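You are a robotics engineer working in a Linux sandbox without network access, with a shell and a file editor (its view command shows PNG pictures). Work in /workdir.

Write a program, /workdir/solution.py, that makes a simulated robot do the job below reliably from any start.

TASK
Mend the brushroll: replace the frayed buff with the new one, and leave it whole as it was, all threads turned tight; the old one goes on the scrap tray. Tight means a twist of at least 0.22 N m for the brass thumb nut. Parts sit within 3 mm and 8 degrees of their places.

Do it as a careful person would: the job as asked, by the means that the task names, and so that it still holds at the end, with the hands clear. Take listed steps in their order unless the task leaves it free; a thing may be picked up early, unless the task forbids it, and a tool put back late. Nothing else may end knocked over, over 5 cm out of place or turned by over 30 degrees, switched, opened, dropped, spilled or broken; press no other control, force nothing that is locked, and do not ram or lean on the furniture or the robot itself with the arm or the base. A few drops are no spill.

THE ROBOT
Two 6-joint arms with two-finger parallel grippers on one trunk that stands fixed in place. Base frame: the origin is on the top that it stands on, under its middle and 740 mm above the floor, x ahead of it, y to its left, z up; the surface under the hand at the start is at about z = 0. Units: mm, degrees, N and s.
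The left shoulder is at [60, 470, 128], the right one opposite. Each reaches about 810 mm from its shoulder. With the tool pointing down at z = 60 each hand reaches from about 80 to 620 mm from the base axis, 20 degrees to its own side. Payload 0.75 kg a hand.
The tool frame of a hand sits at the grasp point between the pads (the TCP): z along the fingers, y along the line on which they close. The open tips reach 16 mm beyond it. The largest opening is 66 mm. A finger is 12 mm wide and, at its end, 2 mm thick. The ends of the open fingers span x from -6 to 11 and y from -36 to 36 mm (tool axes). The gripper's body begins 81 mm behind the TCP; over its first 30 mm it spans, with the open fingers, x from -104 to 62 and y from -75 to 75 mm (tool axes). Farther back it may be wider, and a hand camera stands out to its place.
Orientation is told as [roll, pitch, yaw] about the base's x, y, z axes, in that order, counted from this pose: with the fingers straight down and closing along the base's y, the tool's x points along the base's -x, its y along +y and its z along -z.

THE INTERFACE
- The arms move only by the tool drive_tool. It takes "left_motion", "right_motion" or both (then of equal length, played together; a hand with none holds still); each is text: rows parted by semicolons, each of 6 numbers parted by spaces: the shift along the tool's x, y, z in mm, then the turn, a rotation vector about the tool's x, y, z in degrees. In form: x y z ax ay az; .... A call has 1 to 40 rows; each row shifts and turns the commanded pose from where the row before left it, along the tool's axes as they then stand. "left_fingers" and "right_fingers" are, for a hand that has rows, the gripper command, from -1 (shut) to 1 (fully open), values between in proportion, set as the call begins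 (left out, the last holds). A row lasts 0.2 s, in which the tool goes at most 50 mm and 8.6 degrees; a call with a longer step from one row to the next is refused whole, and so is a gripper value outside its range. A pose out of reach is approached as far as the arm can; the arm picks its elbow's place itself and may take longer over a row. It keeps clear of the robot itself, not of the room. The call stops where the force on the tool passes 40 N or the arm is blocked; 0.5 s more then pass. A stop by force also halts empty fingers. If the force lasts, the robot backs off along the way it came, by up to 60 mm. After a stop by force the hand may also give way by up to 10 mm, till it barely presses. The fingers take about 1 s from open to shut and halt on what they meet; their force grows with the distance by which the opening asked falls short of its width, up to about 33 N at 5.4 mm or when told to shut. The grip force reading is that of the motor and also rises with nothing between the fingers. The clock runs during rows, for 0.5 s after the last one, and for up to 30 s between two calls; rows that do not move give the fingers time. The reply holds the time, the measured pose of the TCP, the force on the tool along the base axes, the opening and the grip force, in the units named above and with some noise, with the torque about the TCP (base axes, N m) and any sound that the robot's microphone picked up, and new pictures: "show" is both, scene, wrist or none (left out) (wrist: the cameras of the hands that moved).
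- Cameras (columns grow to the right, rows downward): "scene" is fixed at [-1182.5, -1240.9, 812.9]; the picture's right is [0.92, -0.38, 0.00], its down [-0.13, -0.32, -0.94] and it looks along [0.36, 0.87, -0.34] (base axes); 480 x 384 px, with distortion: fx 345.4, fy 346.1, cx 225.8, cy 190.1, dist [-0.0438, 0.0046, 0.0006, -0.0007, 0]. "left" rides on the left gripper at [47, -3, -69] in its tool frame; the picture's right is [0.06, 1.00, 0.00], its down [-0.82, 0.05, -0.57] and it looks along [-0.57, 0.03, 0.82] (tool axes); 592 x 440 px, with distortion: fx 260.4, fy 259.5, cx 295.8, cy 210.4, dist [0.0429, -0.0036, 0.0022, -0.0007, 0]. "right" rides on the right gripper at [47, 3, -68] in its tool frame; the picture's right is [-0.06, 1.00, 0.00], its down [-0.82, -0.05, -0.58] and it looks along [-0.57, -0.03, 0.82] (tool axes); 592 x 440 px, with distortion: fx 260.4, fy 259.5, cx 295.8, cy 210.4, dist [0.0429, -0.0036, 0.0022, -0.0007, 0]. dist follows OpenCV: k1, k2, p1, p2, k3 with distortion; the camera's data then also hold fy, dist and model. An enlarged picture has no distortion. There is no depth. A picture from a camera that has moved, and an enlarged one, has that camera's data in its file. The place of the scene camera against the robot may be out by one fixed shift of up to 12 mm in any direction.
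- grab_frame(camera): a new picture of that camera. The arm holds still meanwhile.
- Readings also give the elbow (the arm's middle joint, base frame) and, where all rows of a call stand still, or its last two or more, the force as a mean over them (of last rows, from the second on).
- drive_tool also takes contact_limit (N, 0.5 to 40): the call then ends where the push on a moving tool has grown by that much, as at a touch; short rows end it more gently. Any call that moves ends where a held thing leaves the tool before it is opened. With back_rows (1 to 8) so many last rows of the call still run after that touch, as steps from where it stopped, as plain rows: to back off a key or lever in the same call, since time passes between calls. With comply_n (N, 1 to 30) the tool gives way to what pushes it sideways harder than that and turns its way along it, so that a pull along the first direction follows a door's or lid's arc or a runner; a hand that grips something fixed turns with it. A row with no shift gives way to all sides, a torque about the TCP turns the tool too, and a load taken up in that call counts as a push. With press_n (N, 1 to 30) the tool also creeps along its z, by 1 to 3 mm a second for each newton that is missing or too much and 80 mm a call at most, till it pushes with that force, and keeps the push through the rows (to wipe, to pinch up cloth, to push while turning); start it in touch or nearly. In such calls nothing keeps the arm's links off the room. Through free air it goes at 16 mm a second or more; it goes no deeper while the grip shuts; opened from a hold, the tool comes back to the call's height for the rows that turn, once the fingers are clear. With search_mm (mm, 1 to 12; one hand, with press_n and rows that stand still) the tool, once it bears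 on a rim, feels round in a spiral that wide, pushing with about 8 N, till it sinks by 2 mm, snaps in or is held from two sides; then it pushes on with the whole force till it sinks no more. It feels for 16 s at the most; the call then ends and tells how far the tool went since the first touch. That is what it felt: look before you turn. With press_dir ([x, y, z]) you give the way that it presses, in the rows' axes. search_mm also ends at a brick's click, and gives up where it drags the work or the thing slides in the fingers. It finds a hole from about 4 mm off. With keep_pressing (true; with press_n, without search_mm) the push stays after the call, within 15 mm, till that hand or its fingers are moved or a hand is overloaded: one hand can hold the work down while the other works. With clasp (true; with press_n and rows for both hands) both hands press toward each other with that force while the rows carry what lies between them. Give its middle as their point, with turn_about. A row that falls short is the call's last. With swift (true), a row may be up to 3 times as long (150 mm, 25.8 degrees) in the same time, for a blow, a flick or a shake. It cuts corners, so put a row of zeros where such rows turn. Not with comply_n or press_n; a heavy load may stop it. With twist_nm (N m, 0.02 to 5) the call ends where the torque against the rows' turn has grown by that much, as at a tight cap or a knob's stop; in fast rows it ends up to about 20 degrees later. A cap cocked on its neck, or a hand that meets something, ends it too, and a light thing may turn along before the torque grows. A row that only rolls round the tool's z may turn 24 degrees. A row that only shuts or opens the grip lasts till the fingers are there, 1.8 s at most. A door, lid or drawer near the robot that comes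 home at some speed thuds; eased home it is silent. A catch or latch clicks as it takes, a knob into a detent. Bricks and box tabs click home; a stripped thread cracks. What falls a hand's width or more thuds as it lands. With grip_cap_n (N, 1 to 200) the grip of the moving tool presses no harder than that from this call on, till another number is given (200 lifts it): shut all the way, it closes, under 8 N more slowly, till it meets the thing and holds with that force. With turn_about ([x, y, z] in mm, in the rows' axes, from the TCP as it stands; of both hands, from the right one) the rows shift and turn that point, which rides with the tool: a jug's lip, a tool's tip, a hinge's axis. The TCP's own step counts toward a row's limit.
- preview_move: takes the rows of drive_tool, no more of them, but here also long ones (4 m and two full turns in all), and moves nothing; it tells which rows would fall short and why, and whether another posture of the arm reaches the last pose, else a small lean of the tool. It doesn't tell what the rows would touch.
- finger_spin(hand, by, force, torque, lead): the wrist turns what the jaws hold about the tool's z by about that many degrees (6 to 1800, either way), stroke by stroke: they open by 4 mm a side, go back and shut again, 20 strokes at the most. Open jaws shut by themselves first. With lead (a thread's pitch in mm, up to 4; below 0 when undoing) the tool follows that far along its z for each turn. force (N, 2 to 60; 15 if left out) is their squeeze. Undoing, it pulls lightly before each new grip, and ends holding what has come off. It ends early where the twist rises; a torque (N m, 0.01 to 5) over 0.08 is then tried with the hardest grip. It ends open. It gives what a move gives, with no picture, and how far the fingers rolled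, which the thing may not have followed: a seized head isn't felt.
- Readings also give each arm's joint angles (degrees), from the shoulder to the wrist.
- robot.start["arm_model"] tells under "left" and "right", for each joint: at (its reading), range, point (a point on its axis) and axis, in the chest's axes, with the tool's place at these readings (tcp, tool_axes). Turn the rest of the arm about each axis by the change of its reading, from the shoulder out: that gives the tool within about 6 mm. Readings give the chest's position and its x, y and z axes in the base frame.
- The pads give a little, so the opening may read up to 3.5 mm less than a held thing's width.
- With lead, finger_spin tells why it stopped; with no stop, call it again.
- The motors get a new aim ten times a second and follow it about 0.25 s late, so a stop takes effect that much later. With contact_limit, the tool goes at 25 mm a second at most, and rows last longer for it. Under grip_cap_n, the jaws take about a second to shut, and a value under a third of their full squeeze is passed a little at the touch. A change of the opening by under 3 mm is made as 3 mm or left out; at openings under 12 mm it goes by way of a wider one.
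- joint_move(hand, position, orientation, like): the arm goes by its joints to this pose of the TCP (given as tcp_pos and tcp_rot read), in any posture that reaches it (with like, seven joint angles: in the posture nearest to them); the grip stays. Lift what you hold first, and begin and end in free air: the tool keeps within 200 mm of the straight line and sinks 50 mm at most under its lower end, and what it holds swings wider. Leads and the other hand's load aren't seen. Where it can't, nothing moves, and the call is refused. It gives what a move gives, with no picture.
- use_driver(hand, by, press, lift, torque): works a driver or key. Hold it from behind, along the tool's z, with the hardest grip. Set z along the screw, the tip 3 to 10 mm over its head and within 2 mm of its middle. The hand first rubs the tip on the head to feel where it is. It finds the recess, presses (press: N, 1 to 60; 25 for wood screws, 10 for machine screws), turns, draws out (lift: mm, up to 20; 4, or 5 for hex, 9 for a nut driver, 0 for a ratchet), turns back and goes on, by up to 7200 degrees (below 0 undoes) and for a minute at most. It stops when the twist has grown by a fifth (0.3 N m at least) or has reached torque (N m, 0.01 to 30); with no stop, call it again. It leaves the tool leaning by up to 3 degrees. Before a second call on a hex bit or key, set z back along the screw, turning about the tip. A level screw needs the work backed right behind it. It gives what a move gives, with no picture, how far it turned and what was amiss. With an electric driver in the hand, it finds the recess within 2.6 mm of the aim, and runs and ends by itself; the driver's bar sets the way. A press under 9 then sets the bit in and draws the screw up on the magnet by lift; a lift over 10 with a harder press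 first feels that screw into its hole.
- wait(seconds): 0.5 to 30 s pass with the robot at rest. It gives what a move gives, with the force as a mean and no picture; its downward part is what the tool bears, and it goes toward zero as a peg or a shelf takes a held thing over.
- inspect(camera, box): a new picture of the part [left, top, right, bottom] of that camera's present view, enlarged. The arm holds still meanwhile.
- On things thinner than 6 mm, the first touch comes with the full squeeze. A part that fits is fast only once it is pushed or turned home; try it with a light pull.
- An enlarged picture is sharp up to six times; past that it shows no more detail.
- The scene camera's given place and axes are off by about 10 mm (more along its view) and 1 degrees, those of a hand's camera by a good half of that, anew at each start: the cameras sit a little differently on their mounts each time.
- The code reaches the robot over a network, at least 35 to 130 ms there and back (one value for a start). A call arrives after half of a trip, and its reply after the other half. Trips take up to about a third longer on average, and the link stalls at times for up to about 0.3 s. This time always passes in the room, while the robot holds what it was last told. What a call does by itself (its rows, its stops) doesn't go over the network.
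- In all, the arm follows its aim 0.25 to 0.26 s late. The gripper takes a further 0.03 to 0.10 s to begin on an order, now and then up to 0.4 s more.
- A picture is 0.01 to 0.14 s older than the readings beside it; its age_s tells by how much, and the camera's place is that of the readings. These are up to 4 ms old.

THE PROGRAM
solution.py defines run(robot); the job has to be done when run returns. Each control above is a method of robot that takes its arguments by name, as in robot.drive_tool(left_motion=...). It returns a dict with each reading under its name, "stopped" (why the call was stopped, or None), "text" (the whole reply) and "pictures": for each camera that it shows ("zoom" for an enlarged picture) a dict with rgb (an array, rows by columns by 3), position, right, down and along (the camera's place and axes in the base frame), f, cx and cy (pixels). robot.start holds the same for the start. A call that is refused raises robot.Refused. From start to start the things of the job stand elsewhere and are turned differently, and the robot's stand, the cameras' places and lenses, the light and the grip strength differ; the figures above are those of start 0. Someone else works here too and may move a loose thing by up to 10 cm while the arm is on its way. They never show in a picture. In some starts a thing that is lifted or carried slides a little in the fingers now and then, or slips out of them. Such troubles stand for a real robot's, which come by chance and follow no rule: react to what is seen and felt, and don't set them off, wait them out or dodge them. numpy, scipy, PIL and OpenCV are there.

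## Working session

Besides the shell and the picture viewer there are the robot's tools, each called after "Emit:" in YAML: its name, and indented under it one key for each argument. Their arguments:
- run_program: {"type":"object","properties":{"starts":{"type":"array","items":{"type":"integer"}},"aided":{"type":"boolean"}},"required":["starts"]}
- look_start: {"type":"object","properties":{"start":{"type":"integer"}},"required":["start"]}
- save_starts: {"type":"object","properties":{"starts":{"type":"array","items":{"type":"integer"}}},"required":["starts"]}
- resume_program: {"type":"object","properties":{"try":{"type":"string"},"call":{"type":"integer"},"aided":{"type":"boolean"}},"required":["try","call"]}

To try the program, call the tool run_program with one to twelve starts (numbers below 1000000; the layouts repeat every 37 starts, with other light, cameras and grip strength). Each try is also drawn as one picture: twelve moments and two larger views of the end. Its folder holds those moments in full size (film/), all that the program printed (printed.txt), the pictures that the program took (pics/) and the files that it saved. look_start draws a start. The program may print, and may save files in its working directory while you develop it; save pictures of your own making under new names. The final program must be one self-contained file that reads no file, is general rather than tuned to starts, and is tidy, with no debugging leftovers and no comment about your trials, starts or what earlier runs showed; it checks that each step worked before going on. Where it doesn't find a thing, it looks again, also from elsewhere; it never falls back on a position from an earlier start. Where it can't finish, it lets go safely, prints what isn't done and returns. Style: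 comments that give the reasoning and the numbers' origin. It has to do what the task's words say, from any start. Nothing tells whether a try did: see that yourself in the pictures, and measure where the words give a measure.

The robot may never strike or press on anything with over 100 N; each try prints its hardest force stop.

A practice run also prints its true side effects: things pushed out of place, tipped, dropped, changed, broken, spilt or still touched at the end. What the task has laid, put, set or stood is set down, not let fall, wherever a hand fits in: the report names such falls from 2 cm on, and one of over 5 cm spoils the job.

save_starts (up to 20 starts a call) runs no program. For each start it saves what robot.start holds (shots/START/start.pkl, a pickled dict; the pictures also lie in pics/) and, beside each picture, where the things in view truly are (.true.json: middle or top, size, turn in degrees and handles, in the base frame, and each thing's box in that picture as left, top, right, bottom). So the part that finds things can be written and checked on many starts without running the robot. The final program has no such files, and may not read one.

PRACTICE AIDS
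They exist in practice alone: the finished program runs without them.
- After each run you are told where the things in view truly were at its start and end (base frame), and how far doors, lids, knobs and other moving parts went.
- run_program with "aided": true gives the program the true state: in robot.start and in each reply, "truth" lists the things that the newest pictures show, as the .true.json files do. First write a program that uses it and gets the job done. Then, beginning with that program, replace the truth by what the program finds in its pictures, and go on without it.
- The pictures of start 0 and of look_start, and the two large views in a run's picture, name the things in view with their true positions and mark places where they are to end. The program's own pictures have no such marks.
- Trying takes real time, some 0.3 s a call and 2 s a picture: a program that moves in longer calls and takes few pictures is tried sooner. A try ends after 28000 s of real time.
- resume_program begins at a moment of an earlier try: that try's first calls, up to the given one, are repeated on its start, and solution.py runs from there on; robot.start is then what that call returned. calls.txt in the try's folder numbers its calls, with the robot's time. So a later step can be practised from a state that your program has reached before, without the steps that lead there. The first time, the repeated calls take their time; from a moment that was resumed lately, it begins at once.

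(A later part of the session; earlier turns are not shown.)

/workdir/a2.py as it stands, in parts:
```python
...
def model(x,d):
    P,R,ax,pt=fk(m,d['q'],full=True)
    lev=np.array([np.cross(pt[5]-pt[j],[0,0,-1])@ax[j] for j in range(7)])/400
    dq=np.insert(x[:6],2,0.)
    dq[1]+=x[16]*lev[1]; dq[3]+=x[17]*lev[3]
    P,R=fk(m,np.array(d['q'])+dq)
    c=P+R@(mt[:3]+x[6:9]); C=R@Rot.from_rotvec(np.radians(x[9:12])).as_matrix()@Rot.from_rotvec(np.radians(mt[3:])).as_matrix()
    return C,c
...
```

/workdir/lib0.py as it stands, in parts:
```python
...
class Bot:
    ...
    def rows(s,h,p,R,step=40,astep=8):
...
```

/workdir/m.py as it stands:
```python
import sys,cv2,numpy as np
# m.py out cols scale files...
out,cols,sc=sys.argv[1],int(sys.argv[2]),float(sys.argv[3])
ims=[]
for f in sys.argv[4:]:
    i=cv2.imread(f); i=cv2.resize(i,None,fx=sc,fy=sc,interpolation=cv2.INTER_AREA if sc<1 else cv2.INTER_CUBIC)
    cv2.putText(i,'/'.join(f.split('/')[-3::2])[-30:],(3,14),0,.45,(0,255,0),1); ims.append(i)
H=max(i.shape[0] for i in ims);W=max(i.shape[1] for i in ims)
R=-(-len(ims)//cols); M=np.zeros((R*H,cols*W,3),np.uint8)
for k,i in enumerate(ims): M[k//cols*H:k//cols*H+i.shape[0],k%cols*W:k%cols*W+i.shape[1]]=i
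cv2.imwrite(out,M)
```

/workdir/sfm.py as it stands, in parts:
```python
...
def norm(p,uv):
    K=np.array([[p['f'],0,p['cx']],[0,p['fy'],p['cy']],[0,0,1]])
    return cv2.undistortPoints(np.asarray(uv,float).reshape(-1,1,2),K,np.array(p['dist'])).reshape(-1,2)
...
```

View /workdir/runs/005_start1/film.png

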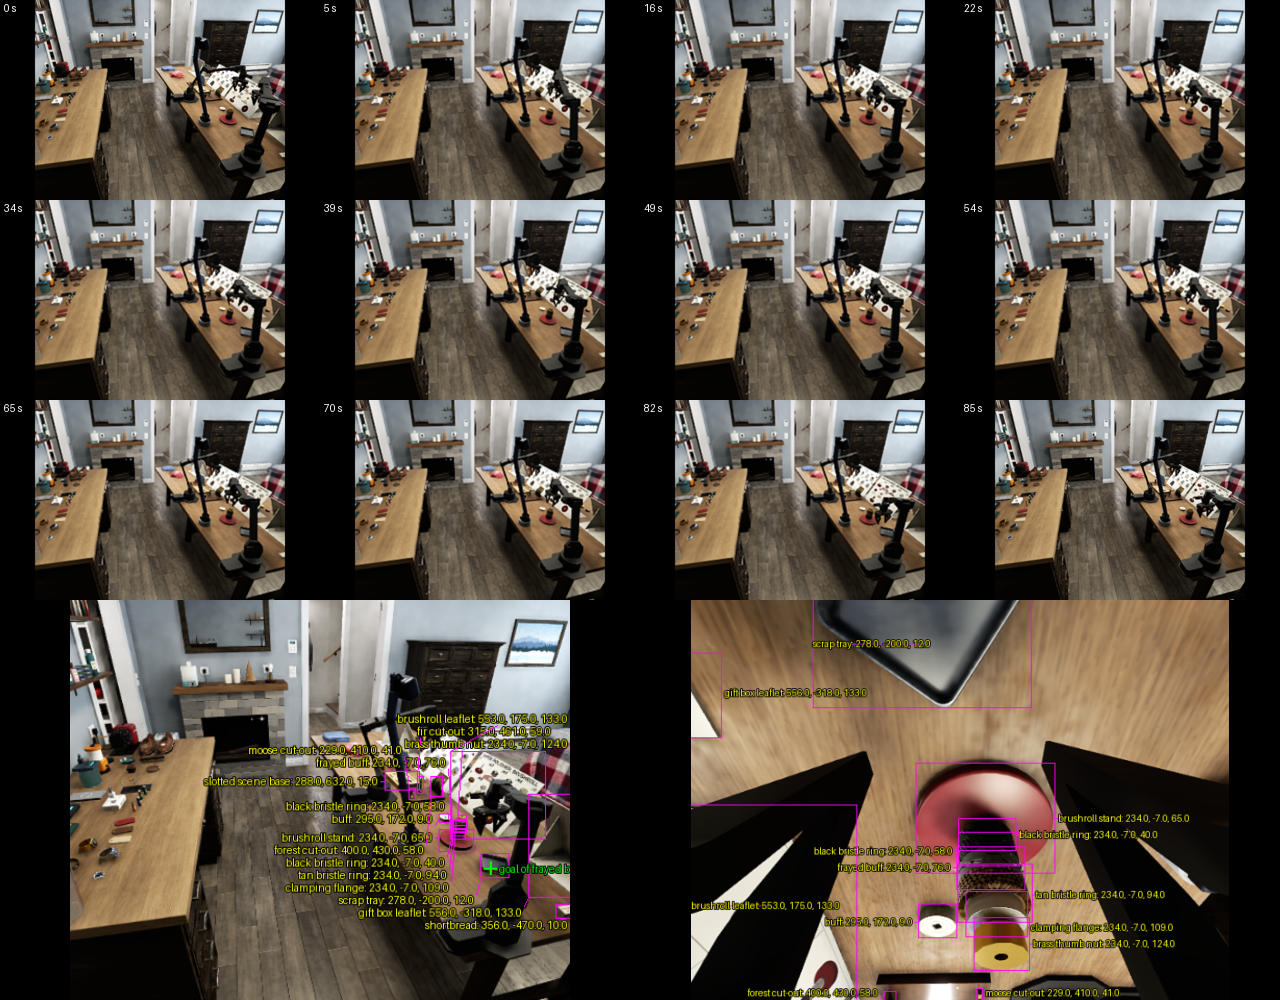

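```bash
mkdir -p /workdir/src; cd /workdir; cat > src/a_base.py <<'E'
import cv2
import numpy as np
from scipy.optimize import least_squares
from scipy.spatial.transform import Rotation

UP = np.array([0.0, 0.0, 1.0])
TOOL_DOWN = np.diag([-1.0, 1.0, -1.0])
MOVING = [0, 1, 3, 4, 5, 6]          # the third of the seven listed joints is fixed


class Trouble(Exception):
    """A step that could not be done."""


def rot(vec):
    """Rotation matrix of a rotation vector in degrees."""
    return cv2.Rodrigues(np.radians(np.asarray(vec, float)))[0]


def rotvec(R):
    return Rotation.from_matrix(R).as_rotvec(degrees=True)


def from_rpy(rpy):
    return Rotation.from_euler("xyz", rpy, degrees=True).as_matrix() @ TOOL_DOWN


def to_rpy(R):
    return Rotation.from_matrix(R @ TOOL_DOWN).as_euler("xyz", degrees=True)


def down(yaw, lean=0.0, roll=0.0):
    """Fingers down at this yaw; with lean > 0 they point ahead, away from the camera's side."""
    return rot([0, 0, yaw]) @ rot([0, -lean, 0]) @ rot([roll, 0, 0]) @ TOOL_DOWN


def yaw_of(R):
    return np.degrees(np.arctan2(-R[0, 1], R[1, 1]))


def heading(deg):
    return np.array([np.cos(np.radians(deg)), np.sin(np.radians(deg)), 0.0])


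def bearing(v):
    return np.degrees(np.arctan2(v[1], v[0]))


def wrap(deg, period=360.0):
    return (deg + period / 2) % period - period / 2


def at(p, z):
    return np.array([p[0], p[1], z], float)


def flat(v):
    return float(np.hypot(v[0], v[1]))


def unit(v):
    return v / np.linalg.norm(v)


def nearest_rotation(M):
    u, _, vt = np.linalg.svd(M)
    return u @ vt


class Chain:
    """Forward and inverse kinematics of one arm, from the model that the robot gives."""

    def __init__(self, model, chest):
        self.zero = np.array(model["at"])[MOVING]
        self.axes = np.array([unit(np.array(model["axis"][j])) for j in MOVING])
        self.points = np.array(model["point"])[MOVING] + chest
        self.limits = np.array(model["range"])[MOVING]
        self.tcp = np.array(model["tcp"]) + chest
        self.tool = nearest_rotation(np.array(model["tool_axes"]).T)

    def pose(self, q, with_jacobian=False):
        R, t, axes, points = np.eye(3), np.zeros(3), [], []
        for axis, point, angle in zip(self.axes, self.points, q - self.zero):
            axes.append(R @ axis)
            points.append(R @ point + t)
            turn = rot(axis * angle)
            t, R = t + R @ (point - turn @ point), R @ turn
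        p = R @ self.tcp + t
        if not with_jacobian:
            return p, R @ self.tool
        axes = np.array(axes)
        return p, R @ self.tool, np.vstack([np.radians(np.cross(axes, p - np.array(points))).T, axes.T])

    def angles(self, p, R, q):
        """Joint angles near q for the pose, and whether they reach it."""
        q = np.array(q, float)
        for _ in range(40):
            p0, R0, J = self.pose(q, True)
            miss = np.r_[p - p0, rotvec(R @ R0.T)]
            if abs(miss).max() < 1e-3:
                return q, True
            step = np.linalg.solve(J.T @ J + 1e-4 * np.eye(6), J.T @ miss)
            q += step * min(1.0, 20 / abs(step).max())
        return q, False


class View:
    """A hand camera's picture; its place follows the arm's calibration."""

    def __init__(self, arm, picture):
        self.arm, self.rgb = arm, picture["rgb"]
        self.f = np.array([picture["f"], picture.get("fy") or picture["f"]])
        self.centre = np.array([picture["cx"], picture["cy"]])
        self.dist = np.zeros(5) if picture.get("dist") is None else np.array(picture["dist"], float)
        R = nearest_rotation(np.c_[picture["right"], picture["down"], picture["along"]]) @ arm.mount[1].T
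        self.q = arm.chain.angles(picture["position"] - R @ arm.mount[0], R, arm.q)[0]
        self.width = arm.width
        self.place()

    def place(self):
        self.p, self.R = self.arm.camera_pose(self.q, self.arm.errors)

    def tool(self):
        return self.arm.chain.pose(self.q + self.arm.errors[:6])

    def project(self, points):
        """Pixels of points in the base frame; those far outside the view land at -99."""
        local = (np.asarray(points, float) - self.p) @ self.R
        depth = np.maximum(local[..., 2], 1e-3)
        x, y = local[..., 0] / depth, local[..., 1] / depth
        r2 = x * x + y * y
        k1, k2, p1, p2, _ = self.dist
        radial = 1 + k1 * r2 + k2 * r2 * r2
        uv = np.stack([x * radial + 2 * p1 * x * y + p2 * (r2 + 2 * x * x),
                       y * radial + p1 * (r2 + 2 * y * y) + 2 * p2 * x * y], -1) * self.f + self.centre
        return np.where((r2 < 3)[..., None], uv, -99.0)

    def rays(self, uv):
        K = np.array([[self.f[0], 0, self.centre[0]], [0, self.f[1], self.centre[1]], [0, 0, 1]])
        xy = cv2.undistortPoints(np.asarray(uv, float).reshape(-1, 1, 2), K, self.dist).reshape(-1, 2)
        return np.c_[xy, np.ones(len(xy))] @ self.R.T

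    def on_level(self, uv, z):
        d = self.rays(uv)
        return self.p + d * (z - self.p[2]) / d[:, 2:]

    def inside(self, uv, margin=2):
        h, w = self.rgb.shape[:2]
        return (uv[..., 0] > margin) & (uv[..., 0] < w - 1 - margin) & (uv[..., 1] > margin) & (uv[..., 1] < h - 1 - margin)

    def sample(self, points, image=None):
        """Colours at a 2-D array of points, and where these are in the picture."""
        uv = self.project(points).astype(np.float32)
        colours = cv2.remap(self.rgb if image is None else image, uv[..., 0], uv[..., 1], cv2.INTER_LINEAR)
        return colours, self.inside(uv)
E
cat > src/b_calib.py <<'E'


# ---------------------------------------------------------------- the table, and calibration on its grain

MAP_ORIGIN = np.array([0.0, -520.0])
MAP_SHAPE = (480, 1040)              # 1 mm cells: the top between the robot and the leaflets


def map_points(z=0.0):
    x, y = np.meshgrid(np.arange(MAP_SHAPE[0]) + MAP_ORIGIN[0], np.arange(MAP_SHAPE[1]) + MAP_ORIGIN[1], indexing="ij")
    return np.stack([x, y, np.full_like(x, z)], -1)


def disc(radius):
    return cv2.getStructuringElement(cv2.MORPH_ELLIPSE, (2 * radius + 1, 2 * radius + 1))


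def tint(rgb):
    """Log ratios red/green and green/blue: nearly free of the light's strength."""
    g = np.log(rgb.astype(np.float32) + 6)
    return np.stack([g[..., 0] - g[..., 1], g[..., 1] - g[..., 2]], -1)


def bare_wood(top, seen):
    """Cells of a top view that have the table's colour, which is the commonest warm one in it."""
    soft = cv2.GaussianBlur(top, (0, 0), 1.5)
    t, light = tint(soft), soft.max(-1)
    warm = seen & (light > 45) & (t[..., 0] > 0.06) & (t[..., 0] < 0.6) & (t[..., 1] > 0.08) & (t[..., 1] < 0.9)
    if warm.sum() < 500:
        return warm
    usual = np.median(t[warm], 0)
    near = warm & (abs(t[..., 0] - usual[0]) < 0.16) & (abs(t[..., 1] - usual[1]) < 0.25)
    return near & (light > 0.35 * np.median(light[warm]))


def grain(view):
    """The wood's fine pattern as seen from above, and where whole patches of it are in view."""
    points = map_points()
    top, seen = view.sample(points)
    seen &= np.linalg.norm(points - view.p, axis=-1) < 1.55 * view.p[2]
    level = np.log(top.astype(np.float32).mean(-1) + 5)
    pattern = cv2.GaussianBlur(level, (0, 0), 1.1) - cv2.GaussianBlur(level, (0, 0), 4.5)
    wood = cv2.morphologyEx(bare_wood(top, seen).astype(np.uint8), cv2.MORPH_CLOSE, disc(2))
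    return pattern, cv2.erode(wood, np.ones((41, 41), np.uint8), borderValue=0)


def match_grain(a, b, reach, most=120):
    """Table points that look alike in two top views, up to reach mm apart."""
    half, edge = 16, 16 + reach
    both = (a[1] & b[1])[edge:-edge - 1:12, edge:-edge - 1:12]
    cells = np.argwhere(both) * 12 + edge
    pairs = []
    for x, y in cells[::max(1, len(cells) // most)]:
        score = cv2.matchTemplate(b[0][x - edge:x + edge + 1, y - edge:y + edge + 1],
                                  a[0][x - half:x + half + 1, y - half:y + half + 1], cv2.TM_CCOEFF_NORMED)
        u, v = np.unravel_index(score.argmax(), score.shape)
        if score[u, v] > 0.6 and min(u, v) > 0 and max(u, v) < 2 * reach:
            pairs.append([x, y, x + u - reach + peak(*score[u - 1:u + 2, v]), y + v - reach + peak(*score[u, v - 1:v + 2])])
    return np.array(pairs).reshape(-1, 2, 2) + MAP_ORIGIN


def peak(left, middle, right):
    """Offset of the top of the parabola through three samples."""
    return 0.5 * (left - right) / np.minimum(left - 2 * middle + right, -1e-9)


# Expected size of an arm's errors: six joint zeros (degrees), then the camera's seat (mm, degrees).
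ERROR_SPREAD = np.array([0.4, 0.5, 0.5, 3, 3, 3, 4, 4, 4, 0.7, 0.7, 0.7])
READING_SPREAD = np.array([0.2, 0.2, 0.2, 0.04, 0.04, 0.04])


def calibrate(arms, views, reaches):
    """Fit the arms' errors so that all views agree on where the table's grain lies.

    Each view may also depart a little from its arm's model, as readings do.
    Returns the median disagreement in mm, and the number of matches of each arm."""
    first = 12 * len(arms)
    spread = np.r_[np.tile(ERROR_SPREAD, len(arms)), np.tile(READING_SPREAD, len(views))]
    x = np.r_[np.concatenate([arm.errors for arm in arms]), np.zeros(6 * len(views))]

    def camera(k):
        """Pose of view k and its derivative by all unknowns."""
        view, i, j = views[k], 12 * arms.index(views[k].arm), first + 6 * k
        p, R = view.arm.camera_pose(view.q, x[i:i + 12])
        D = np.zeros((6, len(x)))
        for n, step in enumerate(np.eye(12) * 0.01):
            p1, R1 = view.arm.camera_pose(view.q, x[i:i + 12] + step)
            D[:, i + n] = np.r_[p1 - p, rotvec(R1 @ R.T)] / 0.01
        D[:, j:j + 6] = np.eye(6)
        return p + x[j:j + 3], rot(x[j + 3:j + 6]) @ R, D

    def ground(cam, rays):
        p, R, _ = cam
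        arm_of = rays @ R.T
        arm_of *= -p[2] / arm_of[:, 2:]
        slide = np.eye(3)[None, :2] - (arm_of[:, :2] / arm_of[:, 2:])[:, :, None] * UP
        return (p + arm_of)[:, :2], np.concatenate([slide, np.radians(np.cross(arm_of[:, None], slide))], 2).reshape(-1, 6)

    for reach in reaches:
        tops = [grain(view) for view in views]
        links = []
        for i in range(len(views)):
            for j in range(i):
                pairs = match_grain(tops[i], tops[j], reach)
                if len(pairs) >= 6:
                    rays = [(np.c_[pairs[:, n], np.zeros(len(pairs))] - views[k].p) @ views[k].R for n, k in enumerate((i, j))]
                    links.append((i, j, *rays))
        if not links:
            return np.inf, [0] * len(arms)
        for scale in np.geomspace(reach / 4, 0.3, 10):
            cams = [camera(k) for k in range(len(views))]
            H, g, misses = np.diag(spread ** -2.0), x / spread ** 2, []
            for i, j, rays_i, rays_j in links:
                (a, Ja), (b, Jb) = ground(cams[i], rays_i), ground(cams[j], rays_j)
                misses.append(np.linalg.norm(a - b, axis=1))
                weight = np.repeat(1 / (1 + (misses[-1] / scale) ** 2) ** 2, 2) / 0.4 ** 2
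                J, D = np.c_[Ja, -Jb], np.r_[cams[i][2], cams[j][2]]
                H += D.T @ (J.T * weight @ J) @ D
                g += D.T @ (J.T * weight @ (a - b).ravel())
            x -= np.linalg.solve(H, g)
        for k, view in enumerate(views):
            view.p, view.R, _ = camera(k)
    for n, arm in enumerate(arms):
        arm.errors = x[12 * n:12 * n + 12].copy()
    counts = [sum(int((m < 0.6).sum()) for (i, j, *_), m in zip(links, misses) if arm in (views[i].arm, views[j].arm)) for arm in arms]
    return float(np.median(np.concatenate(misses))), counts
E
cat > src/c_arm.py <<'E'


# ---------------------------------------------------------------- one arm

class Arm:
    """One arm, moved and read in true (calibrated) poses."""

    def __init__(self, robot, name):
        self.robot, self.name = robot, name
        self.side = 1 if name == "left" else -1
        self.chain = Chain(robot.start["arm_model"][name], np.array(robot.start["chest position"]))
        self.shoulder = self.chain.points[1]
        self.errors = np.zeros(12)
        self.read(robot.start)
        self.aim = self.q.copy()         # the commanded joint angles; rows count from them
        picture = robot.start["pictures"][name]
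        p, R = self.chain.pose(self.q)
        self.mount = (R.T @ (picture["position"] - p),
                      R.T @ nearest_rotation(np.c_[picture["right"], picture["down"], picture["along"]]))

    def read(self, reply):
        get = lambda key: np.array(reply[f"{self.name}_{key}"])
        self.q = self.chain.angles(get("tcp_pos"), from_rpy(get("tcp_rot")), get("joint angles")[MOVING])[0]
        self.force, self.torque = get("wrist_force"), get("torque")
        self.width, self.squeeze = float(get("width")), float(get("gripper_force"))
        self.reply = reply
        return reply

    def camera_pose(self, q, errors):
        p, R = self.chain.pose(q + errors[:6])
        return p + R @ (self.mount[0] + errors[6:9]), R @ rot(errors[9:]) @ self.mount[1]

    def pose(self):
        return self.chain.pose(self.q + self.errors[:6])

    def aimed(self):
        return self.chain.pose(self.aim + self.errors[:6])

    def joints_for(self, p, R, near=None):
        near = self.aim if near is None else near
        return self.chain.angles(np.asarray(p, float), R, near + self.errors[:6])[0] - self.errors[:6]

    def play(self, joints, opening=None, **options):
        """One call whose rows lead through these joint angles."""
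        rows, (p0, R0) = [], self.chain.pose(self.aim)
        for q in joints:
            p, R = self.chain.pose(q)
            rows.append(np.r_[R0.T @ (p - p0), rotvec(R0.T @ R)])
            p0, R0 = p, R
        options[f"{self.name}_motion"] = "; ".join(" ".join(f"{v:.4f}" for v in row) for row in rows)
        if opening is not None:
            options[f"{self.name}_fingers"] = float(np.clip(opening / 33 - 1, -1, 1))
        reply = self.read(self.robot.drive_tool(**options))
        self.aim = self.q.copy() if reply["stopped"] else np.array(joints[-1])
        return reply

    def line(self, p, R, step=40.0, start=None):
        """Joint angles along the straight way to a pose."""
        q = self.aim if start is None else start
        p0, R0 = self.chain.pose(q + self.errors[:6])
        p, turn = np.asarray(p, float), rotvec(R0.T @ R)
        n = int(max(1, np.ceil(np.linalg.norm(p - p0) / step), np.ceil(np.linalg.norm(turn) / 8)))
        joints = []
        for share in np.arange(1, n + 1) / n:
            q = self.joints_for(p0 + share * (p - p0), R0 @ rot(share * turn), q)
            joints.append(q)
        return joints

    def go(self, p, R, step=40.0, opening=None, rest=0, **options):
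        joints = self.line(p, R, step)
        return self.play(joints + joints[-1:] * rest, opening, **options)

    def look(self):
        return View(self, self.robot.grab_frame(camera=self.name)["pictures"][self.name])

    def zoom(self, view, point, size):
        """An enlarged picture of what lies within size mm of a point, as the view shows it now."""
        u, v = view.project(point)
        half = max(size * view.f[0] / max((point - view.p) @ view.R[:, 2], 40), 30)
        h, w = view.rgb.shape[:2]
        box = [int(np.clip(u - half, 0, w - 60)), int(np.clip(v - half, 0, h - 60)),
               int(np.clip(u + half, 60, w)), int(np.clip(v + half, 60, h))]
        return View(self, self.robot.inspect(camera=self.name, box=box)["pictures"]["zoom"])
E
cat > dbg.py <<'E'

import pickle, time, builtins
np.set_printoptions(precision=2, suppress=True, linewidth=170)
LOG=open('log.txt','w')
def log(*a): builtins.print(*a,file=LOG,flush=True)
def truth(r,name):
    return [t for t in r.get('truth',[]) if t['name']==name]
def st(a,tag=''):
    p,R=a.pose(); log(tag,'t=%.1f'%a.reply['clock'],a.name,p,to_rpy(R),'F',a.force,'T',a.torque,'w',a.width,a.squeeze,'lag',a.aim-a.q,a.reply['stopped'])
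E
cat > e4.py <<'E'
def survey(robot):
    arms=[Arm(robot,'left'),Arm(robot,'right')]
    views=[]
    for a in arms:
        a.go([280,a.side*300,280],down(0))
    for a in arms:
        s=a.side
        for x,y,z,yaw,lean,roll in [(300,250,270,0,0,0),(270,130,250,0,0,0),(150,150,260,0,0,0),(150,250,200,-40,-10,0),(230,200,180,-85,5,0),(220,130,190,-30,15,0),(200,180,220,40,-12,0)]:
            a.go([x,s*y,z],down(s*yaw,lean,roll),rest=1); st(a)
            views.append(a.look())
        a.go([250,s*320,280],down(0))
    t=time.time()
    log(calibrate(arms,views,(30,8,3)),time.time()-t)
    for a in arms: log(a.errors)
    return arms,views
def run(robot):
    arms,views=survey(robot)
    pickle.dump(dict(start=robot.start,v=[(v.arm.name,v.rgb,v.q,v.p,v.R) for v in views],e=[a.errors for a in arms]),open('data.pkl','wb'))
    for a in arms:
        P=np.array([230,a.side*40,170.]);R=down(-a.side*30)
        qt=a.joints_for(P,R)
        for mode in (0,1,2):
            off=np.zeros(6)
            for it in range(5):
                up=a.joints_for(P+[0,0,25],R,qt)-qt
                sg=np.where(up>=0,1,-1)
                b=sg*np.maximum(abs(up),[1,2.2,1.5,1.2,1.2,1.2])
                if mode==0: sh=[1,1,.5,0]
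                if mode==1: sh=[1,1,.7,.45,.25,.1,0]
                if mode==2: sh=[1,1,0]
                if it==0: a.go(*a.chain.pose(qt+b+a.errors[:6]))
                a.play([qt+off+b*k for k in sh])
                log(mode,it,a.q-qt,a.pose()[0]-P,b if it==0 else '')
                off-=a.q-qt
        a.go([250,a.side*320,280],down(0))
E
cat src/a_base.py src/b_calib.py src/c_arm.py dbg.py e4.py > solution.py
```

```text
(no output)
```

Emit:
run_program:
  starts: [1,2]

```text
start 1: the program ran to its end; ended at 99 s after 70 calls; force stops 0; side effects: none; picture: runs/007_start1/film.png
truly, at the start (base frame, mm): brushroll stand middle [234.0, -7.0, 65.0], turned -106.0 degrees; black bristle ring middle [234.0, -7.0, 40.0], turned -106.0 degrees; black bristle ring middle [234.0, -7.0, 58.0], turned -106.0 degrees; buff middle [295.0, 172.0, 9.0], turned -69.0 degrees; tan bristle ring middle [234.0, -7.0, 94.0], turned -106.0 degrees; clamping flange middle [234.0, -7.0, 109.0], turned -106.0 degrees; brass thumb nut middle [234.0, -7.0, 124.0], turned -106.0 degrees; frayed buff middle [234.0, -7.0, 76.0], turned -106.0 degrees; scrap tray middle [278.0, -200.0, 12.0], turned -36.0 degrees; brushroll leaflet middle [553.0, 175.0, 133.0], turned -93.0 degrees; gift box leaflet middle [556.0, -318.0, 133.0], turned 89.0 degrees; shortbread middle [356.0, -470.0, 10.0], turned -6.0 degrees; moose cut-out middle [229.0, 410.0, 41.0], turned -91.0 degrees; forest cut-out middle [400.0, 430.0, 58.0], turned -91.0 degrees; fir cut-out middle [315.0, 461.0, 59.0], turned -91.0 degrees
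truly, at the end (base frame, mm): brushroll stand middle [234.0, -7.0, 65.0], turned -106.0 degrees; black bristle ring middle [234.0, -7.0, 40.0], turned -106.0 degrees; black bristle ring middle [234.0, -7.0, 58.0], turned -106.0 degrees; buff middle [295.0, 172.0, 9.0], turned -69.0 degrees; tan bristle ring middle [234.0, -7.0, 94.0], turned -106.0 degrees; clamping flange middle [234.0, -7.0, 109.0], turned -106.0 degrees; brass thumb nut middle [234.0, -7.0, 124.0], turned -106.0 degrees; frayed buff middle [234.0, -7.0, 76.0], turned -106.0 degrees; scrap tray middle [278.0, -200.0, 12.0], turned -36.0 degrees; moose cut-out middle [229.0, 410.0, 41.0], turned -91.0 degrees; fir cut-out middle [315.0, 461.0, 59.0], turned -91.0 degrees; forest cut-out middle [400.0, 430.0, 58.0], turned -91.0 degrees; shortbread middle [356.0, -470.0, 10.0], turned -6.0 degrees; gift box leaflet middle [556.0, -318.0, 133.0], turned 89.0 degrees; brushroll leaflet middle [553.0, 175.0, 133.0], turned -93.0 degrees; slotted scene base middle [288.0, 632.0, 15.0], turned -91.0 degrees

start 2: the program ran to its end; ended at 99 s after 70 calls; force stops 0; side effects: none; picture: runs/007_start2/film.png
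truly, at the start (base frame, mm): brushroll stand middle [341.0, 73.0, 66.0], turned -39.0 degrees; black bristle ring middle [341.0, 73.0, 41.0], turned -39.0 degrees; black bristle ring middle [341.0, 73.0, 59.0], turned -39.0 degrees; buff middle [285.0, 77.0, 11.0], turned -62.0 degrees; tan bristle ring middle [342.0, 73.0, 95.0], turned -39.0 degrees; clamping flange middle [342.0, 73.0, 110.0], turned -39.0 degrees; brass thumb nut middle [342.0, 73.0, 125.0], turned -39.0 degrees; frayed buff middle [342.0, 73.0, 77.0], turned -39.0 degrees; scrap tray middle [320.0, -180.0, 12.0], turned 179.0 degrees; moose cut-out middle [222.0, 358.0, 41.0], turned -89.0 degrees; brushroll leaflet middle [570.0, 125.0, 133.0], turned -89.0 degrees; fir cut-out middle [306.0, 412.0, 59.0], turned -89.0 degrees; forest cut-out middle [391.0, 384.0, 58.0], turned -89.0 degrees
truly, at the end (base frame, mm): brushroll stand middle [341.0, 73.0, 66.0], turned -39.0 degrees; black bristle ring middle [341.0, 73.0, 41.0], turned -39.0 degrees; black bristle ring middle [341.0, 73.0, 59.0], turned -39.0 degrees; buff middle [285.0, 77.0, 11.0], turned -62.0 degrees; tan bristle ring middle [342.0, 73.0, 95.0], turned -39.0 degrees; clamping flange middle [342.0, 73.0, 110.0], turned -39.0 degrees; brass thumb nut middle [342.0, 73.0, 125.0], turned -39.0 degrees; frayed buff middle [342.0, 73.0, 77.0], turned -39.0 degrees; scrap tray middle [320.0, -180.0, 12.0], turned 179.0 degrees; moose cut-out middle [222.0, 358.0, 41.0], turned -89.0 degrees; fir cut-out middle [306.0, 412.0, 59.0], turned -89.0 degrees; forest cut-out middle [391.0, 384.0, 58.0], turned -89.0 degrees; shortbread middle [385.0, -516.0, 10.0], turned -4.0 degrees; slotted scene base middle [272.0, 581.0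, 15.0], turned -89.0 degrees; flameless candle middle [402.0, 554.0, 23.0], turned -89.0 degrees; gift box leaflet middle [578.0, -357.0, 133.0], turned 91.0 degrees
```

```bash
cd /workdir; grep -v '^ t=' runs/007_start1/log.txt;  grep -v '^ t=' runs/007_start2/log.txt | head -18; grep '^ t=' runs/007_start2/log.txt | head -7
```

```text
(0.16983325114839842, [3380, 3251]) 6.632347345352173
[-0.28 -0.37  0.24  3.07 -1.91  1.15 -9.31  0.8  12.85 -0.31  0.37 -0.07]
[-0.07 -0.06  0.55 -1.9   1.4  -1.45 -2.16 -0.04  4.62 -0.31 -0.87 -0.08]
0 0 [-0.25 -0.79  0.27 -0.14 -0.42  0.64] [2.26 1.05 5.  ] [-1.   -2.2  -4.64  1.2   4.73  1.2 ]
0 1 [ 0.08  0.18 -0.41 -0.23  0.3  -0.05] [ 0.31 -0.53  0.68] 
0 2 [ 0.06  0.06 -0.22 -0.15  0.18 -0.07] [ 0.12 -0.23  0.7 ] 
0 3 [-0.16  0.04 -0.07  0.16 -0.04  0.1 ] [ 0.85 -0.16  0.07] 
0 4 [ 0.11  0.15 -0.17  0.12  0.23  0.05] [-1.19 -0.44 -0.27] 
1 0 [-0.22 -0.57 -0.23 -0.44 -0.05  0.48] [3.25 0.66 5.84] [-1.   -2.2  -4.64  1.2   4.73  1.2 ]
1 1 [-0.02  0.28 -0.16 -0.02  0.07  0.14] [ 0.43 -0.45 -1.39] 
1 2 [ 0.17 -0.27  0.31  0.03 -0.29 -0.15] [-1.5  -0.22  0.56] 
1 3 [-0.18  0.   -0.11  0.08  0.09  0.08] [1.15 0.34 0.55] 
1 4 [ 0.17 -0.09  0.12 -0.06 -0.06  0.24] [-1.2  -0.12  0.12] 
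2 0 [-0.12 -0.12 -1.07 -0.31  0.5   0.53] [ 2.75 -1.23  6.55] [-1.   -2.2  -4.64  1.2   4.73  1.2 ]
2 1 [-0.06  0.1   0.14  0.02 -0.34  0.03] [ 0.64 -0.55 -1.55] 
2 2 [ 0.22 -0.48  0.38 -0.    0.15  0.08] [-2.52  1.49  1.91] 
2 3 [-0.12  0.22  0.03  0.22 -0.25  0.14] [ 0.55 -0.76 -1.92] 
2 4 [-0.17 -0.15  0.4  -0.22 -0.18  0.02] [ 1.64  1.75 -0.93] 
0 0 [-0.17 -0.48 -0.24 -0.72  0.16  0.76] [ 3.57 -1.44  5.16] [-1.   -2.2  -4.65 -1.2   4.73  1.2 ]
0 1 [ 0.04  0.05  0.09 -0.09 -0.28  0.03] [ 0.18  0.64 -0.86] 
0 2 [-0.15  0.61 -1.09  0.04  0.64 -0.24] [1.87 1.75 0.77] 
0 3 [ 0.18 -0.43  0.66  0.25 -0.28  0.34] [-2.8  -0.85  0.01] 
0 4 [ 0.07  0.09 -0.17 -0.17  0.15 -0.23] [0.09 0.15 0.18] 
1 0 [-0.18  0.02 -0.92 -0.45  0.49  0.74] [3.47 0.47 4.65] [-1.   -2.2  -4.65 -1.2   4.73  1.2 ]
1 1 [ 0.07 -0.22  0.48 -0.15 -0.48  0.04] [-0.12 -0.26 -0.76] 
1 2 [ 0.04  0.21 -0.43 -0.1   0.22  0.14] [0.39 0.96 0.56] 
1 3 [-0.04 -0.06  0.1   0.05 -0.02 -0.25] [-0.03 -0.36 -0.05] 
1 4 [ 0.12 -0.22  0.25 -0.11  0.11  0.12] [-1.1  -1.15  0.48] 
2 0 [-0.16 -0.1  -0.67 -0.51  0.3   0.56] [3.37 0.16 4.35] [-1.   -2.2  -4.65 -1.2   4.73  1.2 ]
2 1 [ 0.07  0.2  -0.07 -0.04 -0.06  0.16] [-0.21  0.74 -1.24] 
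2 2 [ 0.12 -0.06  0.29 -0.3  -0.47  0.41] [ 0.29  0.44 -1.04] 
2 3 [ 0.18  0.12 -0.42  0.19  0.33 -0.13] [-1.78  1.27  1.23] 
2 4 [-0.47  0.11 -0.7  -0.08  0.45 -0.27] [ 4.22 -0.47  2.74] 
(0.18946147029705607, [4016, 4211]) 7.183152198791504
[ 1.96  0.15 -0.49 -4.12 -1.2  -2.01 -2.25  2.16 -1.22  0.09  0.15  0.06]
[-0.58  0.16 -0.11  0.44  0.78 -0.17 -4.87  1.15  2.21 -0.21  0.04 -0.05]
0 0 [ 0.18 -0.65 -0.22 -0.26 -0.02  0.22] [-0.39 -0.58  6.38] [ 1.   -2.2  -4.64 -1.2   4.73  1.2 ]
0 1 [ 0.21  0.17 -0.32  0.09  0.29  0.12] [-1.7  -1.05  0.28] 
0 2 [ 0.07  0.03  0.04 -0.18 -0.1   0.17] [ 0.13 -0.18 -0.43] 
0 3 [-0.1   0.29 -0.59  0.08  0.44  0.12] [ 0.81 -0.64  0.78] 
0 4 [ 0.01 -0.14  0.62  0.02 -0.53 -0.33] [-0.35  0.54 -2.08] 
1 0 [ 0.34 -0.48 -0.4  -0.18 -0.09  0.37] [-1.44 -2.09  5.96] [ 1.   -2.2  -4.64 -1.2   4.73  1.2 ]
1 1 [-0.06  0.07 -0.18  0.01  0.2  -0.25] [0.44 0.15 0.41] 
1 2 [ 0.18  0.08 -0.07 -0.12  0.03  0.28] [-0.88 -0.57 -0.26] 
1 3 [ 0.01  0.05  0.07 -0.12 -0.07  0.1 ] [ 0.34  0.13 -0.76] 
1 4 [-0.17  0.03 -0.13  0.24 -0.02 -0.08] [ 0.72 -0.33  0.47] 
2 0 [ 0.1  -0.17 -0.68 -0.34  0.04  0.14] [ 1.17 -2.01  4.98] [ 1.   -2.2  -4.64 -1.2   4.73  1.2 ]
2 1 [ 0.28 -0.26  0.17 -0.19  0.19  0.19] [-2.03  0.84  1.16] 
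2 2 [-0.09 -0.03  0.31  0.02 -0.22  0.09] [ 0.46  0.65 -1.39] 
2 3 [ 0.42  0.03 -0.06  0.03 -0.04  0.12] [-3.12 -1.66  0.12] 
2 4 [-0.53 -0.18  0.29  0.24 -0.22 -0.14] [ 2.99  1.69 -0.03] 
 t=4.3 left [297.6 253.8 269.3] [-0.   0.4 -0.2] F [-2.2  2.8 -2.5] T [ 0.05  0.06 -0.05] w 65.9 0.1 lag [ 0.38  0.64 -0.84 -0.27 -0.11  0.54] None
 t=6.0 left [270.1 132.9 250.7] [ 0.2  0.  -0.3] F [-2.5  4.  -1.9] T [-0.06 -0.01 -0.05] w 65.9 0.1 lag [ 0.18  0.36 -0.35  0.11 -0.18  0.49] None
 t=7.6 left [151.5 149.9 258.8] [ 0.2 -0.3 -0.1] F [ 1.1 -4.3  2.6] T [ 0.05 -0.04 -0.06] w 65.9 0.0 lag [ 0.04 -0.15 -0.07  0.34  0.1   0.17] None
 t=9.6 left [150.1 249.1 199.6] [  0.1   9.7 -40. ] F [ 1.8 -3.3  0.8] T [ 0.03 -0.04  0.07] w 65.9 0.0 lag [-0.22 -0.02 -0.03  0.18  0.29 -0.21] None
 t=11.7 left [227.6 203.7 178.9] [  0.   -4.7 -85.1] F [-2.   2.5 -0.5] T [0.06 0.02 0.05] w 65.9 0.1 lag [-0.08  0.61 -0.83  0.15 -0.05 -0.01] None
 t=13.9 left [220.6 133.7 188.8] [  0.2 -15.1 -30.1] F [-0.3  3.5 -1.1] T [-0.03  0.   -0.05] w 65.9 0.0 lag [ 0.2   0.54 -0.86  0.19  0.3   0.17] None
 t=16.8 left [200.2 177.8 219.2] [-0.3 11.8 39.3] F [ 1.6 -2.9  1.4] T [ 0.04 -0.03 -0.06] w 65.9 0.1 lag [-0.32 -0.29  0.18  0.22  0.31  0.38] None
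```

```bash
cd /workdir; cat > devlib.py <<'E'
def survey(robot):
    arms=[Arm(robot,'left'),Arm(robot,'right')]
    views=[]
    for a in arms:
        a.go([280,a.side*300,280],down(0))
    for a in arms:
        s=a.side
        for x,y,z,yaw,lean,roll in [(300,250,270,0,0,0),(270,130,250,0,0,0),(150,150,260,0,0,0),(150,250,200,-40,-10,0),(230,200,180,-85,5,0),(220,130,190,-30,15,0),(200,180,220,40,-12,0)]:
            a.go([x,s*y,z],down(s*yaw,lean,roll),rest=1)
            views.append(a.look())
        a.go([250,s*320,280],down(0))
    log(calibrate(arms,views,(30,8,3)))
    for a in arms: log(a.errors)
    return arms,views
def settle(a,P,R,tol=0.7,n=8):
    qt=a.joints_for(P,R); off=np.zeros(6)
    up=a.joints_for(P+[0,0,20],R,qt)-qt
    b=np.where(up>=0,1,-1)*np.maximum(abs(up),[.8,2.,1.5,1.,1.,1.])
    a.go(*a.chain.pose(qt+b+a.errors[:6]))
    for it in range(n):
        a.play([qt+off+b*k for k in [1,1,.7,.45,.25,.1,0]])
        e=a.pose()[0]-P
        if flat(e)<tol and abs(e[2])<1.5: break
        off-=(a.q-qt)/min(it+1,3)
    log('settled',it,e)
def slide(a,d,step=10,**kw):
    p,R=a.aimed(); r=a.go(p+d,R,step,**kw); st(a,'slide'); return r
def keep(v,name):
    pickle.dump(dict(rgb=v.rgb,f=v.f,centre=v.centre,dist=v.dist,p=v.p,R=v.R,tool=v.tool(),width=v.width),open(name+'.pkl','wb'))
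    cv2.imwrite(name+'.png',v.rgb[:,:,::-1])
def yellow(v,P):
    g=np.stack(np.meshgrid(np.arange(-40,40,.25),np.arange(-40,40,.25),[0],indexing='ij'),-1)[:,:,0]+P
    im,_=v.sample(g); im=im.astype(float)
    m=((im[...,1]>.72*im[...,0])&(im[...,1]>150)&(im[...,2]<.8*im[...,1])&(im[...,0]>180)).astype(np.uint8)
    s=cv2.filter2D(m.astype(np.float32),-1,disc(62).astype(np.float32)); i=np.unravel_index(s.argmax(),s.shape)
    return g[i]
def tr(a,names=('brushroll stand','brass thumb nut')):
    r=a.robot.grab_frame(camera=a.name)
    for t in r['truth']:
        if t['name'] in names: log('   truth',t['name'],t['centre'],t['yaw'],t['tilt'],t['foot_top_z'])
E
cat > e5.py <<'E'
def run(robot):
    (L,Rt),views=survey(robot)
    S=np.array(truth(robot.start,'brushroll stand')[0]['centre'])
    a=Rt;R=down(20)
    L.go([S[0]-20,S[1]+190,150],down(-90,35))
    a.go(at(S,185),R,rest=1); v=a.look(); N=yellow(v,at(S,134)); log('nut',N)
    keep(a.zoom(v,N,40),'nut0')
    settle(a,at(N,165),R)
    slide(a,[0,0,-27])
    keep(L.look(),'side0'); keep(a.look(),'at0')
    for i in range(5):
        r=a.read(robot.finger_spin(hand='right',by=-360,lead=-1.25,force=20,torque=1.0)); st(a,'spin'); log(r['text'].split('clock')[0], r['text'].split('chest axes')[-1]); tr(a)
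        if a.width<33: break
    a.aim=a.q.copy()
    keep(L.look(),'side1')
E
cat src/a_base.py src/b_calib.py src/c_arm.py dbg.py devlib.py e5.py > solution.py
```

```text
(no output)
```

Emit:
run_program:
  starts: [1]
  aided: true

```text
start 1: the program ran to its end; ended at 203 s after 49 calls; force stops 0; side effects: none; picture: runs/008_start1/film.png
truly, at the start (base frame, mm): brushroll stand middle [234.0, -7.0, 65.0], turned -106.0 degrees; black bristle ring middle [234.0, -7.0, 40.0], turned -106.0 degrees; black bristle ring middle [234.0, -7.0, 58.0], turned -106.0 degrees; buff middle [295.0, 172.0, 9.0], turned -69.0 degrees; tan bristle ring middle [234.0, -7.0, 94.0], turned -106.0 degrees; clamping flange middle [234.0, -7.0, 109.0], turned -106.0 degrees; brass thumb nut middle [234.0, -7.0, 124.0], turned -106.0 degrees; frayed buff middle [234.0, -7.0, 76.0], turned -106.0 degrees; scrap tray middle [278.0, -200.0, 12.0], turned -36.0 degrees; brushroll leaflet middle [553.0, 175.0, 133.0], turned -93.0 degrees; gift box leaflet middle [556.0, -318.0, 133.0], turned 89.0 degrees; shortbread middle [356.0, -470.0, 10.0], turned -6.0 degrees; moose cut-out middle [229.0, 410.0, 41.0], turned -91.0 degrees; forest cut-out middle [400.0, 430.0, 58.0], turned -91.0 degrees; fir cut-out middle [315.0, 461.0, 59.0], turned -91.0 degrees
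truly, at the end (base frame, mm): brushroll stand middle [218.0, -14.0, 65.0], turned -93.0 degrees; black bristle ring middle [218.0, -14.0, 40.0], turned -93.0 degrees; black bristle ring middle [218.0, -14.0, 58.0], turned -93.0 degrees; buff middle [295.0, 172.0, 9.0], turned -69.0 degrees; tan bristle ring middle [218.0, -15.0, 94.0], turned -94.0 degrees; clamping flange middle [218.0, -15.0, 109.0], turned -93.0 degrees; brass thumb nut middle [218.0, -14.0, 125.0], turned 99.0 degrees; frayed buff middle [218.0, -14.0, 76.0], turned -93.0 degrees; scrap tray middle [278.0, -200.0, 12.0], turned -36.0 degrees; moose cut-out middle [229.0, 410.0, 41.0], turned -91.0 degrees; forest cut-out middle [400.0, 430.0, 58.0], turned -91.0 degrees; brushroll leaflet middle [553.0, 175.0, 133.0], turned -93.0 degrees
```

```bash
cd /workdir; d=$(ls -d runs/* | tail -1); cat $d/log.txt; python3 m.py m1.png 2 1 $d/{nut0,at0,side0,side1}.png
```

```text
(0.16984053253453782, [3395, 3309])
[-0.34 -0.39  0.32  3.08 -1.95  1.09 -9.21  0.9  12.18 -0.29  0.37 -0.07]
[-0.05 -0.05  0.56 -1.93  1.36 -1.45 -2.19 -0.08  4.42 -0.32 -0.86 -0.08]
nut [232. -10. 134.]
settled 1 [-0.47 -0.29  0.07]
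slide t=52.6 right [230.72 -10.28 140.73] [ 0.44 -0.22 20.2 ] F [1.8 4.7 1.4] T [-0.07  0.03 -0.04] w 66.0 0.1 lag [ 0.22 -1.19  0.83  0.54 -0.4  -0.42] None
spin t=128.4 right [235.2   -7.89 124.54] [ 0.33 -1.02 34.93] F [-0.4  0.8  0.4] T [0.   0.   0.06] w 66.0 0.1 lag [ 0.43 -2.01 -0.93  0.97  2.74 14.47] it turns too hard, or the strokes slip, at about 0.69 N m
 : [[1.0, 0.0, 0.0], [0.0, 1.0, 0.0], [0.0, 0.0, 1.0]]
fingers rolled: -202.0
strokes: 4
stopped: it turns too hard, or the strokes slip, at about 0.69 N m
   truth brushroll stand [234.0, -7.0, 65.0] -106.0 0 [0.0, 130.0]
   truth brass thumb nut [234.0, -7.0, 125.0] 86.0 0 [115.0, 134.0]
spin t=198.2 right [232.89  -9.2  152.38] [ -1.88   0.03 139.49] F [-0.8 -4.  -1. ] T [ 0.03 -0.04 -0.05] w 66.0 0.0 lag [  0.07  -0.38   1.73   1.41  -0.81 118.66] the force on the tool changed by as much as was asked; the commanded pose is now the measured one
 : [[1.0, 0.0, 0.0], [0.0, 1.0, 0.0], [0.0, 0.0, 1.0]]
stopped: the force on the tool changed by as much as was asked; the commanded pose is now the measured one
fingers rolled: -192.0
strokes: 4
   truth brushroll stand [218.0, -14.0, 65.0] -93.0 0 [0.0, 130.0]
   truth brass thumb nut [218.0, -14.0, 125.0] 99.0 0 [115.0, 134.0]
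spin t=202.6 right [232.52  -9.58 153.86] [ -1.27   0.31 139.48] F [-1.4 -4.5 -1.8] T [ 0.01 -0.03  0.  ] w 0.0 26.4 lag [  0.02  -0.78   2.67   1.47  -2.02 118.6 ] the jaws are shut, and hold nothing
 : [[1.0, 0.0, 0.0], [0.0, 1.0, 0.0], [0.0, 0.0, 1.0]]
fingers rolled: 0.0
strokes: 0
stopped: the jaws are shut, and hold nothing
   truth brushroll stand [218.0, -14.0, 65.0] -93.0 0 [0.0, 130.0]
   truth brass thumb nut [218.0, -14.0, 125.0] 99.0 0 [115.0, 134.0]
```

View /workdir/m1.png

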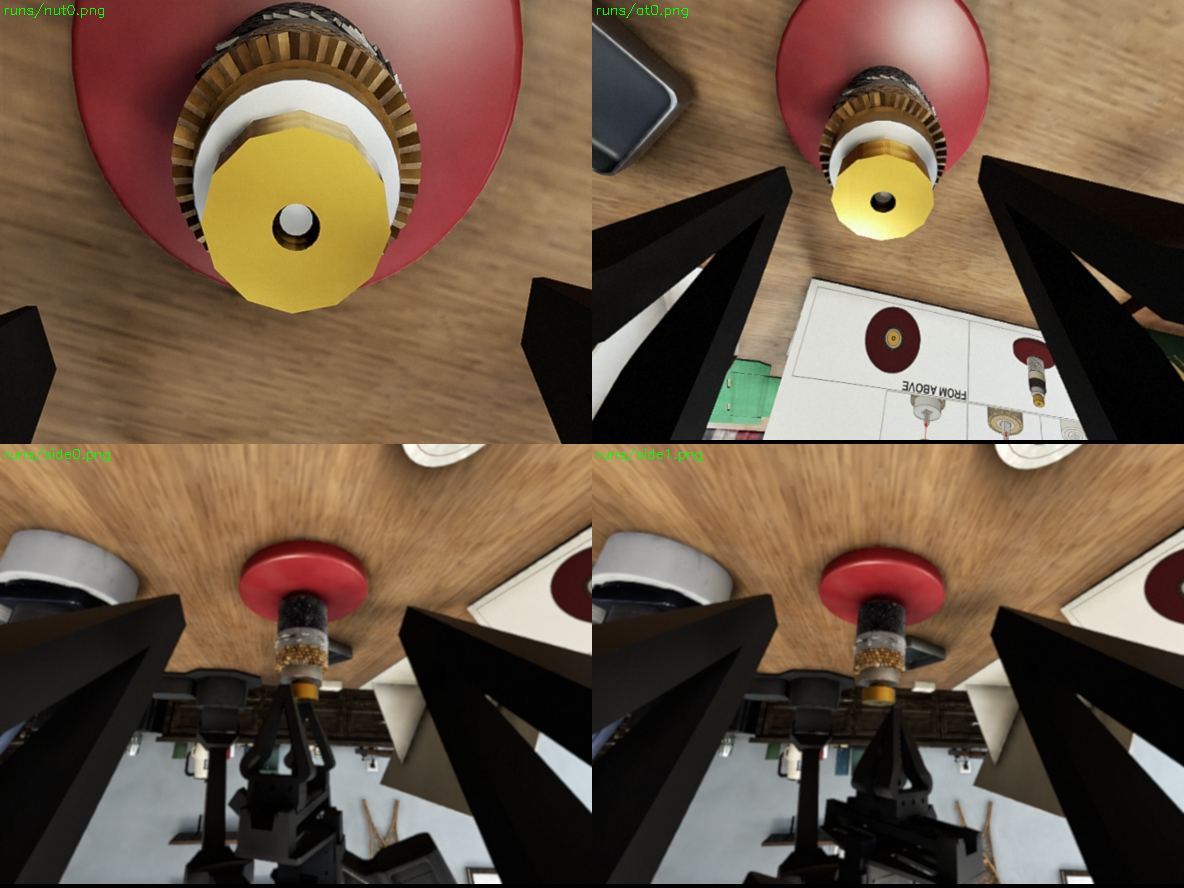

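```bash
cd /workdir; cat >> devlib.py <<'E'
def fingers(a,w,**kw):
    r=a.play([a.aim.copy()],opening=w,**kw); return r
def roll(a,deg,dz=0,rate=20,**kw):
    "turn the wrist; deg>0 is anticlockwise from above"
    p,R=a.aimed(); n=int(np.ceil(abs(deg)/rate)); qs=[];q=a.aim
    for i in range(1,n+1):
        q=a.joints_for(p+[0,0,dz*i/n],rot([0,0,deg*i/n])@R,q); qs.append(q)
    return a.play(qs,**kw)
E
cat > e6.py <<'E'
def run(robot):
    (L,Rt),views=survey(robot)
    S=np.array(truth(robot.start,'brushroll stand')[0]['centre'])
    a=Rt;R=down(20)
    L.go([S[0]-20,S[1]+190,150],down(-90,35))
    a.go(at(S,185),R,rest=1); v=a.look(); N=yellow(v,at(S,134)); log('nut',N)
    log(a.q)
    R=down(20+a.q[5]-150)
    a.go(at(S,185),R); log(a.q)
    settle(a,at(N,137),R)
    for i in range(14):
        fingers(a,0,grip_cap_n=25); st(a,'grip')
        roll(a,300,dz=0.8); st(a,'turned')
        fingers(a,50); tr(a)
        roll(a,-300,rate=23)
        if i in (0,5,9,13): keep(L.zoom(L.look(),at(N,130),50),'side%d'%i)
E
cat src/a_base.py src/b_calib.py src/c_arm.py dbg.py devlib.py e6.py > solution.py
```

```text
(no output)
```

Emit:
run_program:
  starts: [1]
  aided: true

```text
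start 1: the program ran to its end; ended at 202 s after 123 calls; force stops 0; side effects: none; picture: runs/009_start1/film.png
truly, at the start (base frame, mm): brushroll stand middle [234.0, -7.0, 65.0], turned -106.0 degrees; black bristle ring middle [234.0, -7.0, 40.0], turned -106.0 degrees; black bristle ring middle [234.0, -7.0, 58.0], turned -106.0 degrees; buff middle [295.0, 172.0, 9.0], turned -69.0 degrees; tan bristle ring middle [234.0, -7.0, 94.0], turned -106.0 degrees; clamping flange middle [234.0, -7.0, 109.0], turned -106.0 degrees; brass thumb nut middle [234.0, -7.0, 124.0], turned -106.0 degrees; frayed buff middle [234.0, -7.0, 76.0], turned -106.0 degrees; scrap tray middle [278.0, -200.0, 12.0], turned -36.0 degrees; brushroll leaflet middle [553.0, 175.0, 133.0], turned -93.0 degrees; gift box leaflet middle [556.0, -318.0, 133.0], turned 89.0 degrees; shortbread middle [356.0, -470.0, 10.0], turned -6.0 degrees; moose cut-out middle [229.0, 410.0, 41.0], turned -91.0 degrees; forest cut-out middle [400.0, 430.0, 58.0], turned -91.0 degrees; fir cut-out middle [315.0, 461.0, 59.0], turned -91.0 degrees
truly, at the end (base frame, mm): brushroll stand middle [234.0, -7.0, 65.0], turned -106.0 degrees; black bristle ring middle [234.0, -7.0, 40.0], turned -106.0 degrees; black bristle ring middle [234.0, -7.0, 58.0], turned -106.0 degrees; buff middle [295.0, 172.0, 9.0], turned -69.0 degrees; tan bristle ring middle [234.0, -7.0, 94.0], turned -106.0 degrees; clamping flange middle [234.0, -7.0, 109.0], turned -106.0 degrees; brass thumb nut middle [233.0, -7.0, 132.0], turned 57.0 degrees; frayed buff middle [234.0, -7.0, 76.0], turned -106.0 degrees; scrap tray middle [278.0, -200.0, 12.0], turned -36.0 degrees; moose cut-out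 middle [229.0, 410.0, 41.0], turned -91.0 degrees; forest cut-out middle [400.0, 430.0, 58.0], turned -91.0 degrees; brushroll leaflet middle [553.0, 175.0, 133.0], turned -93.0 degrees
```

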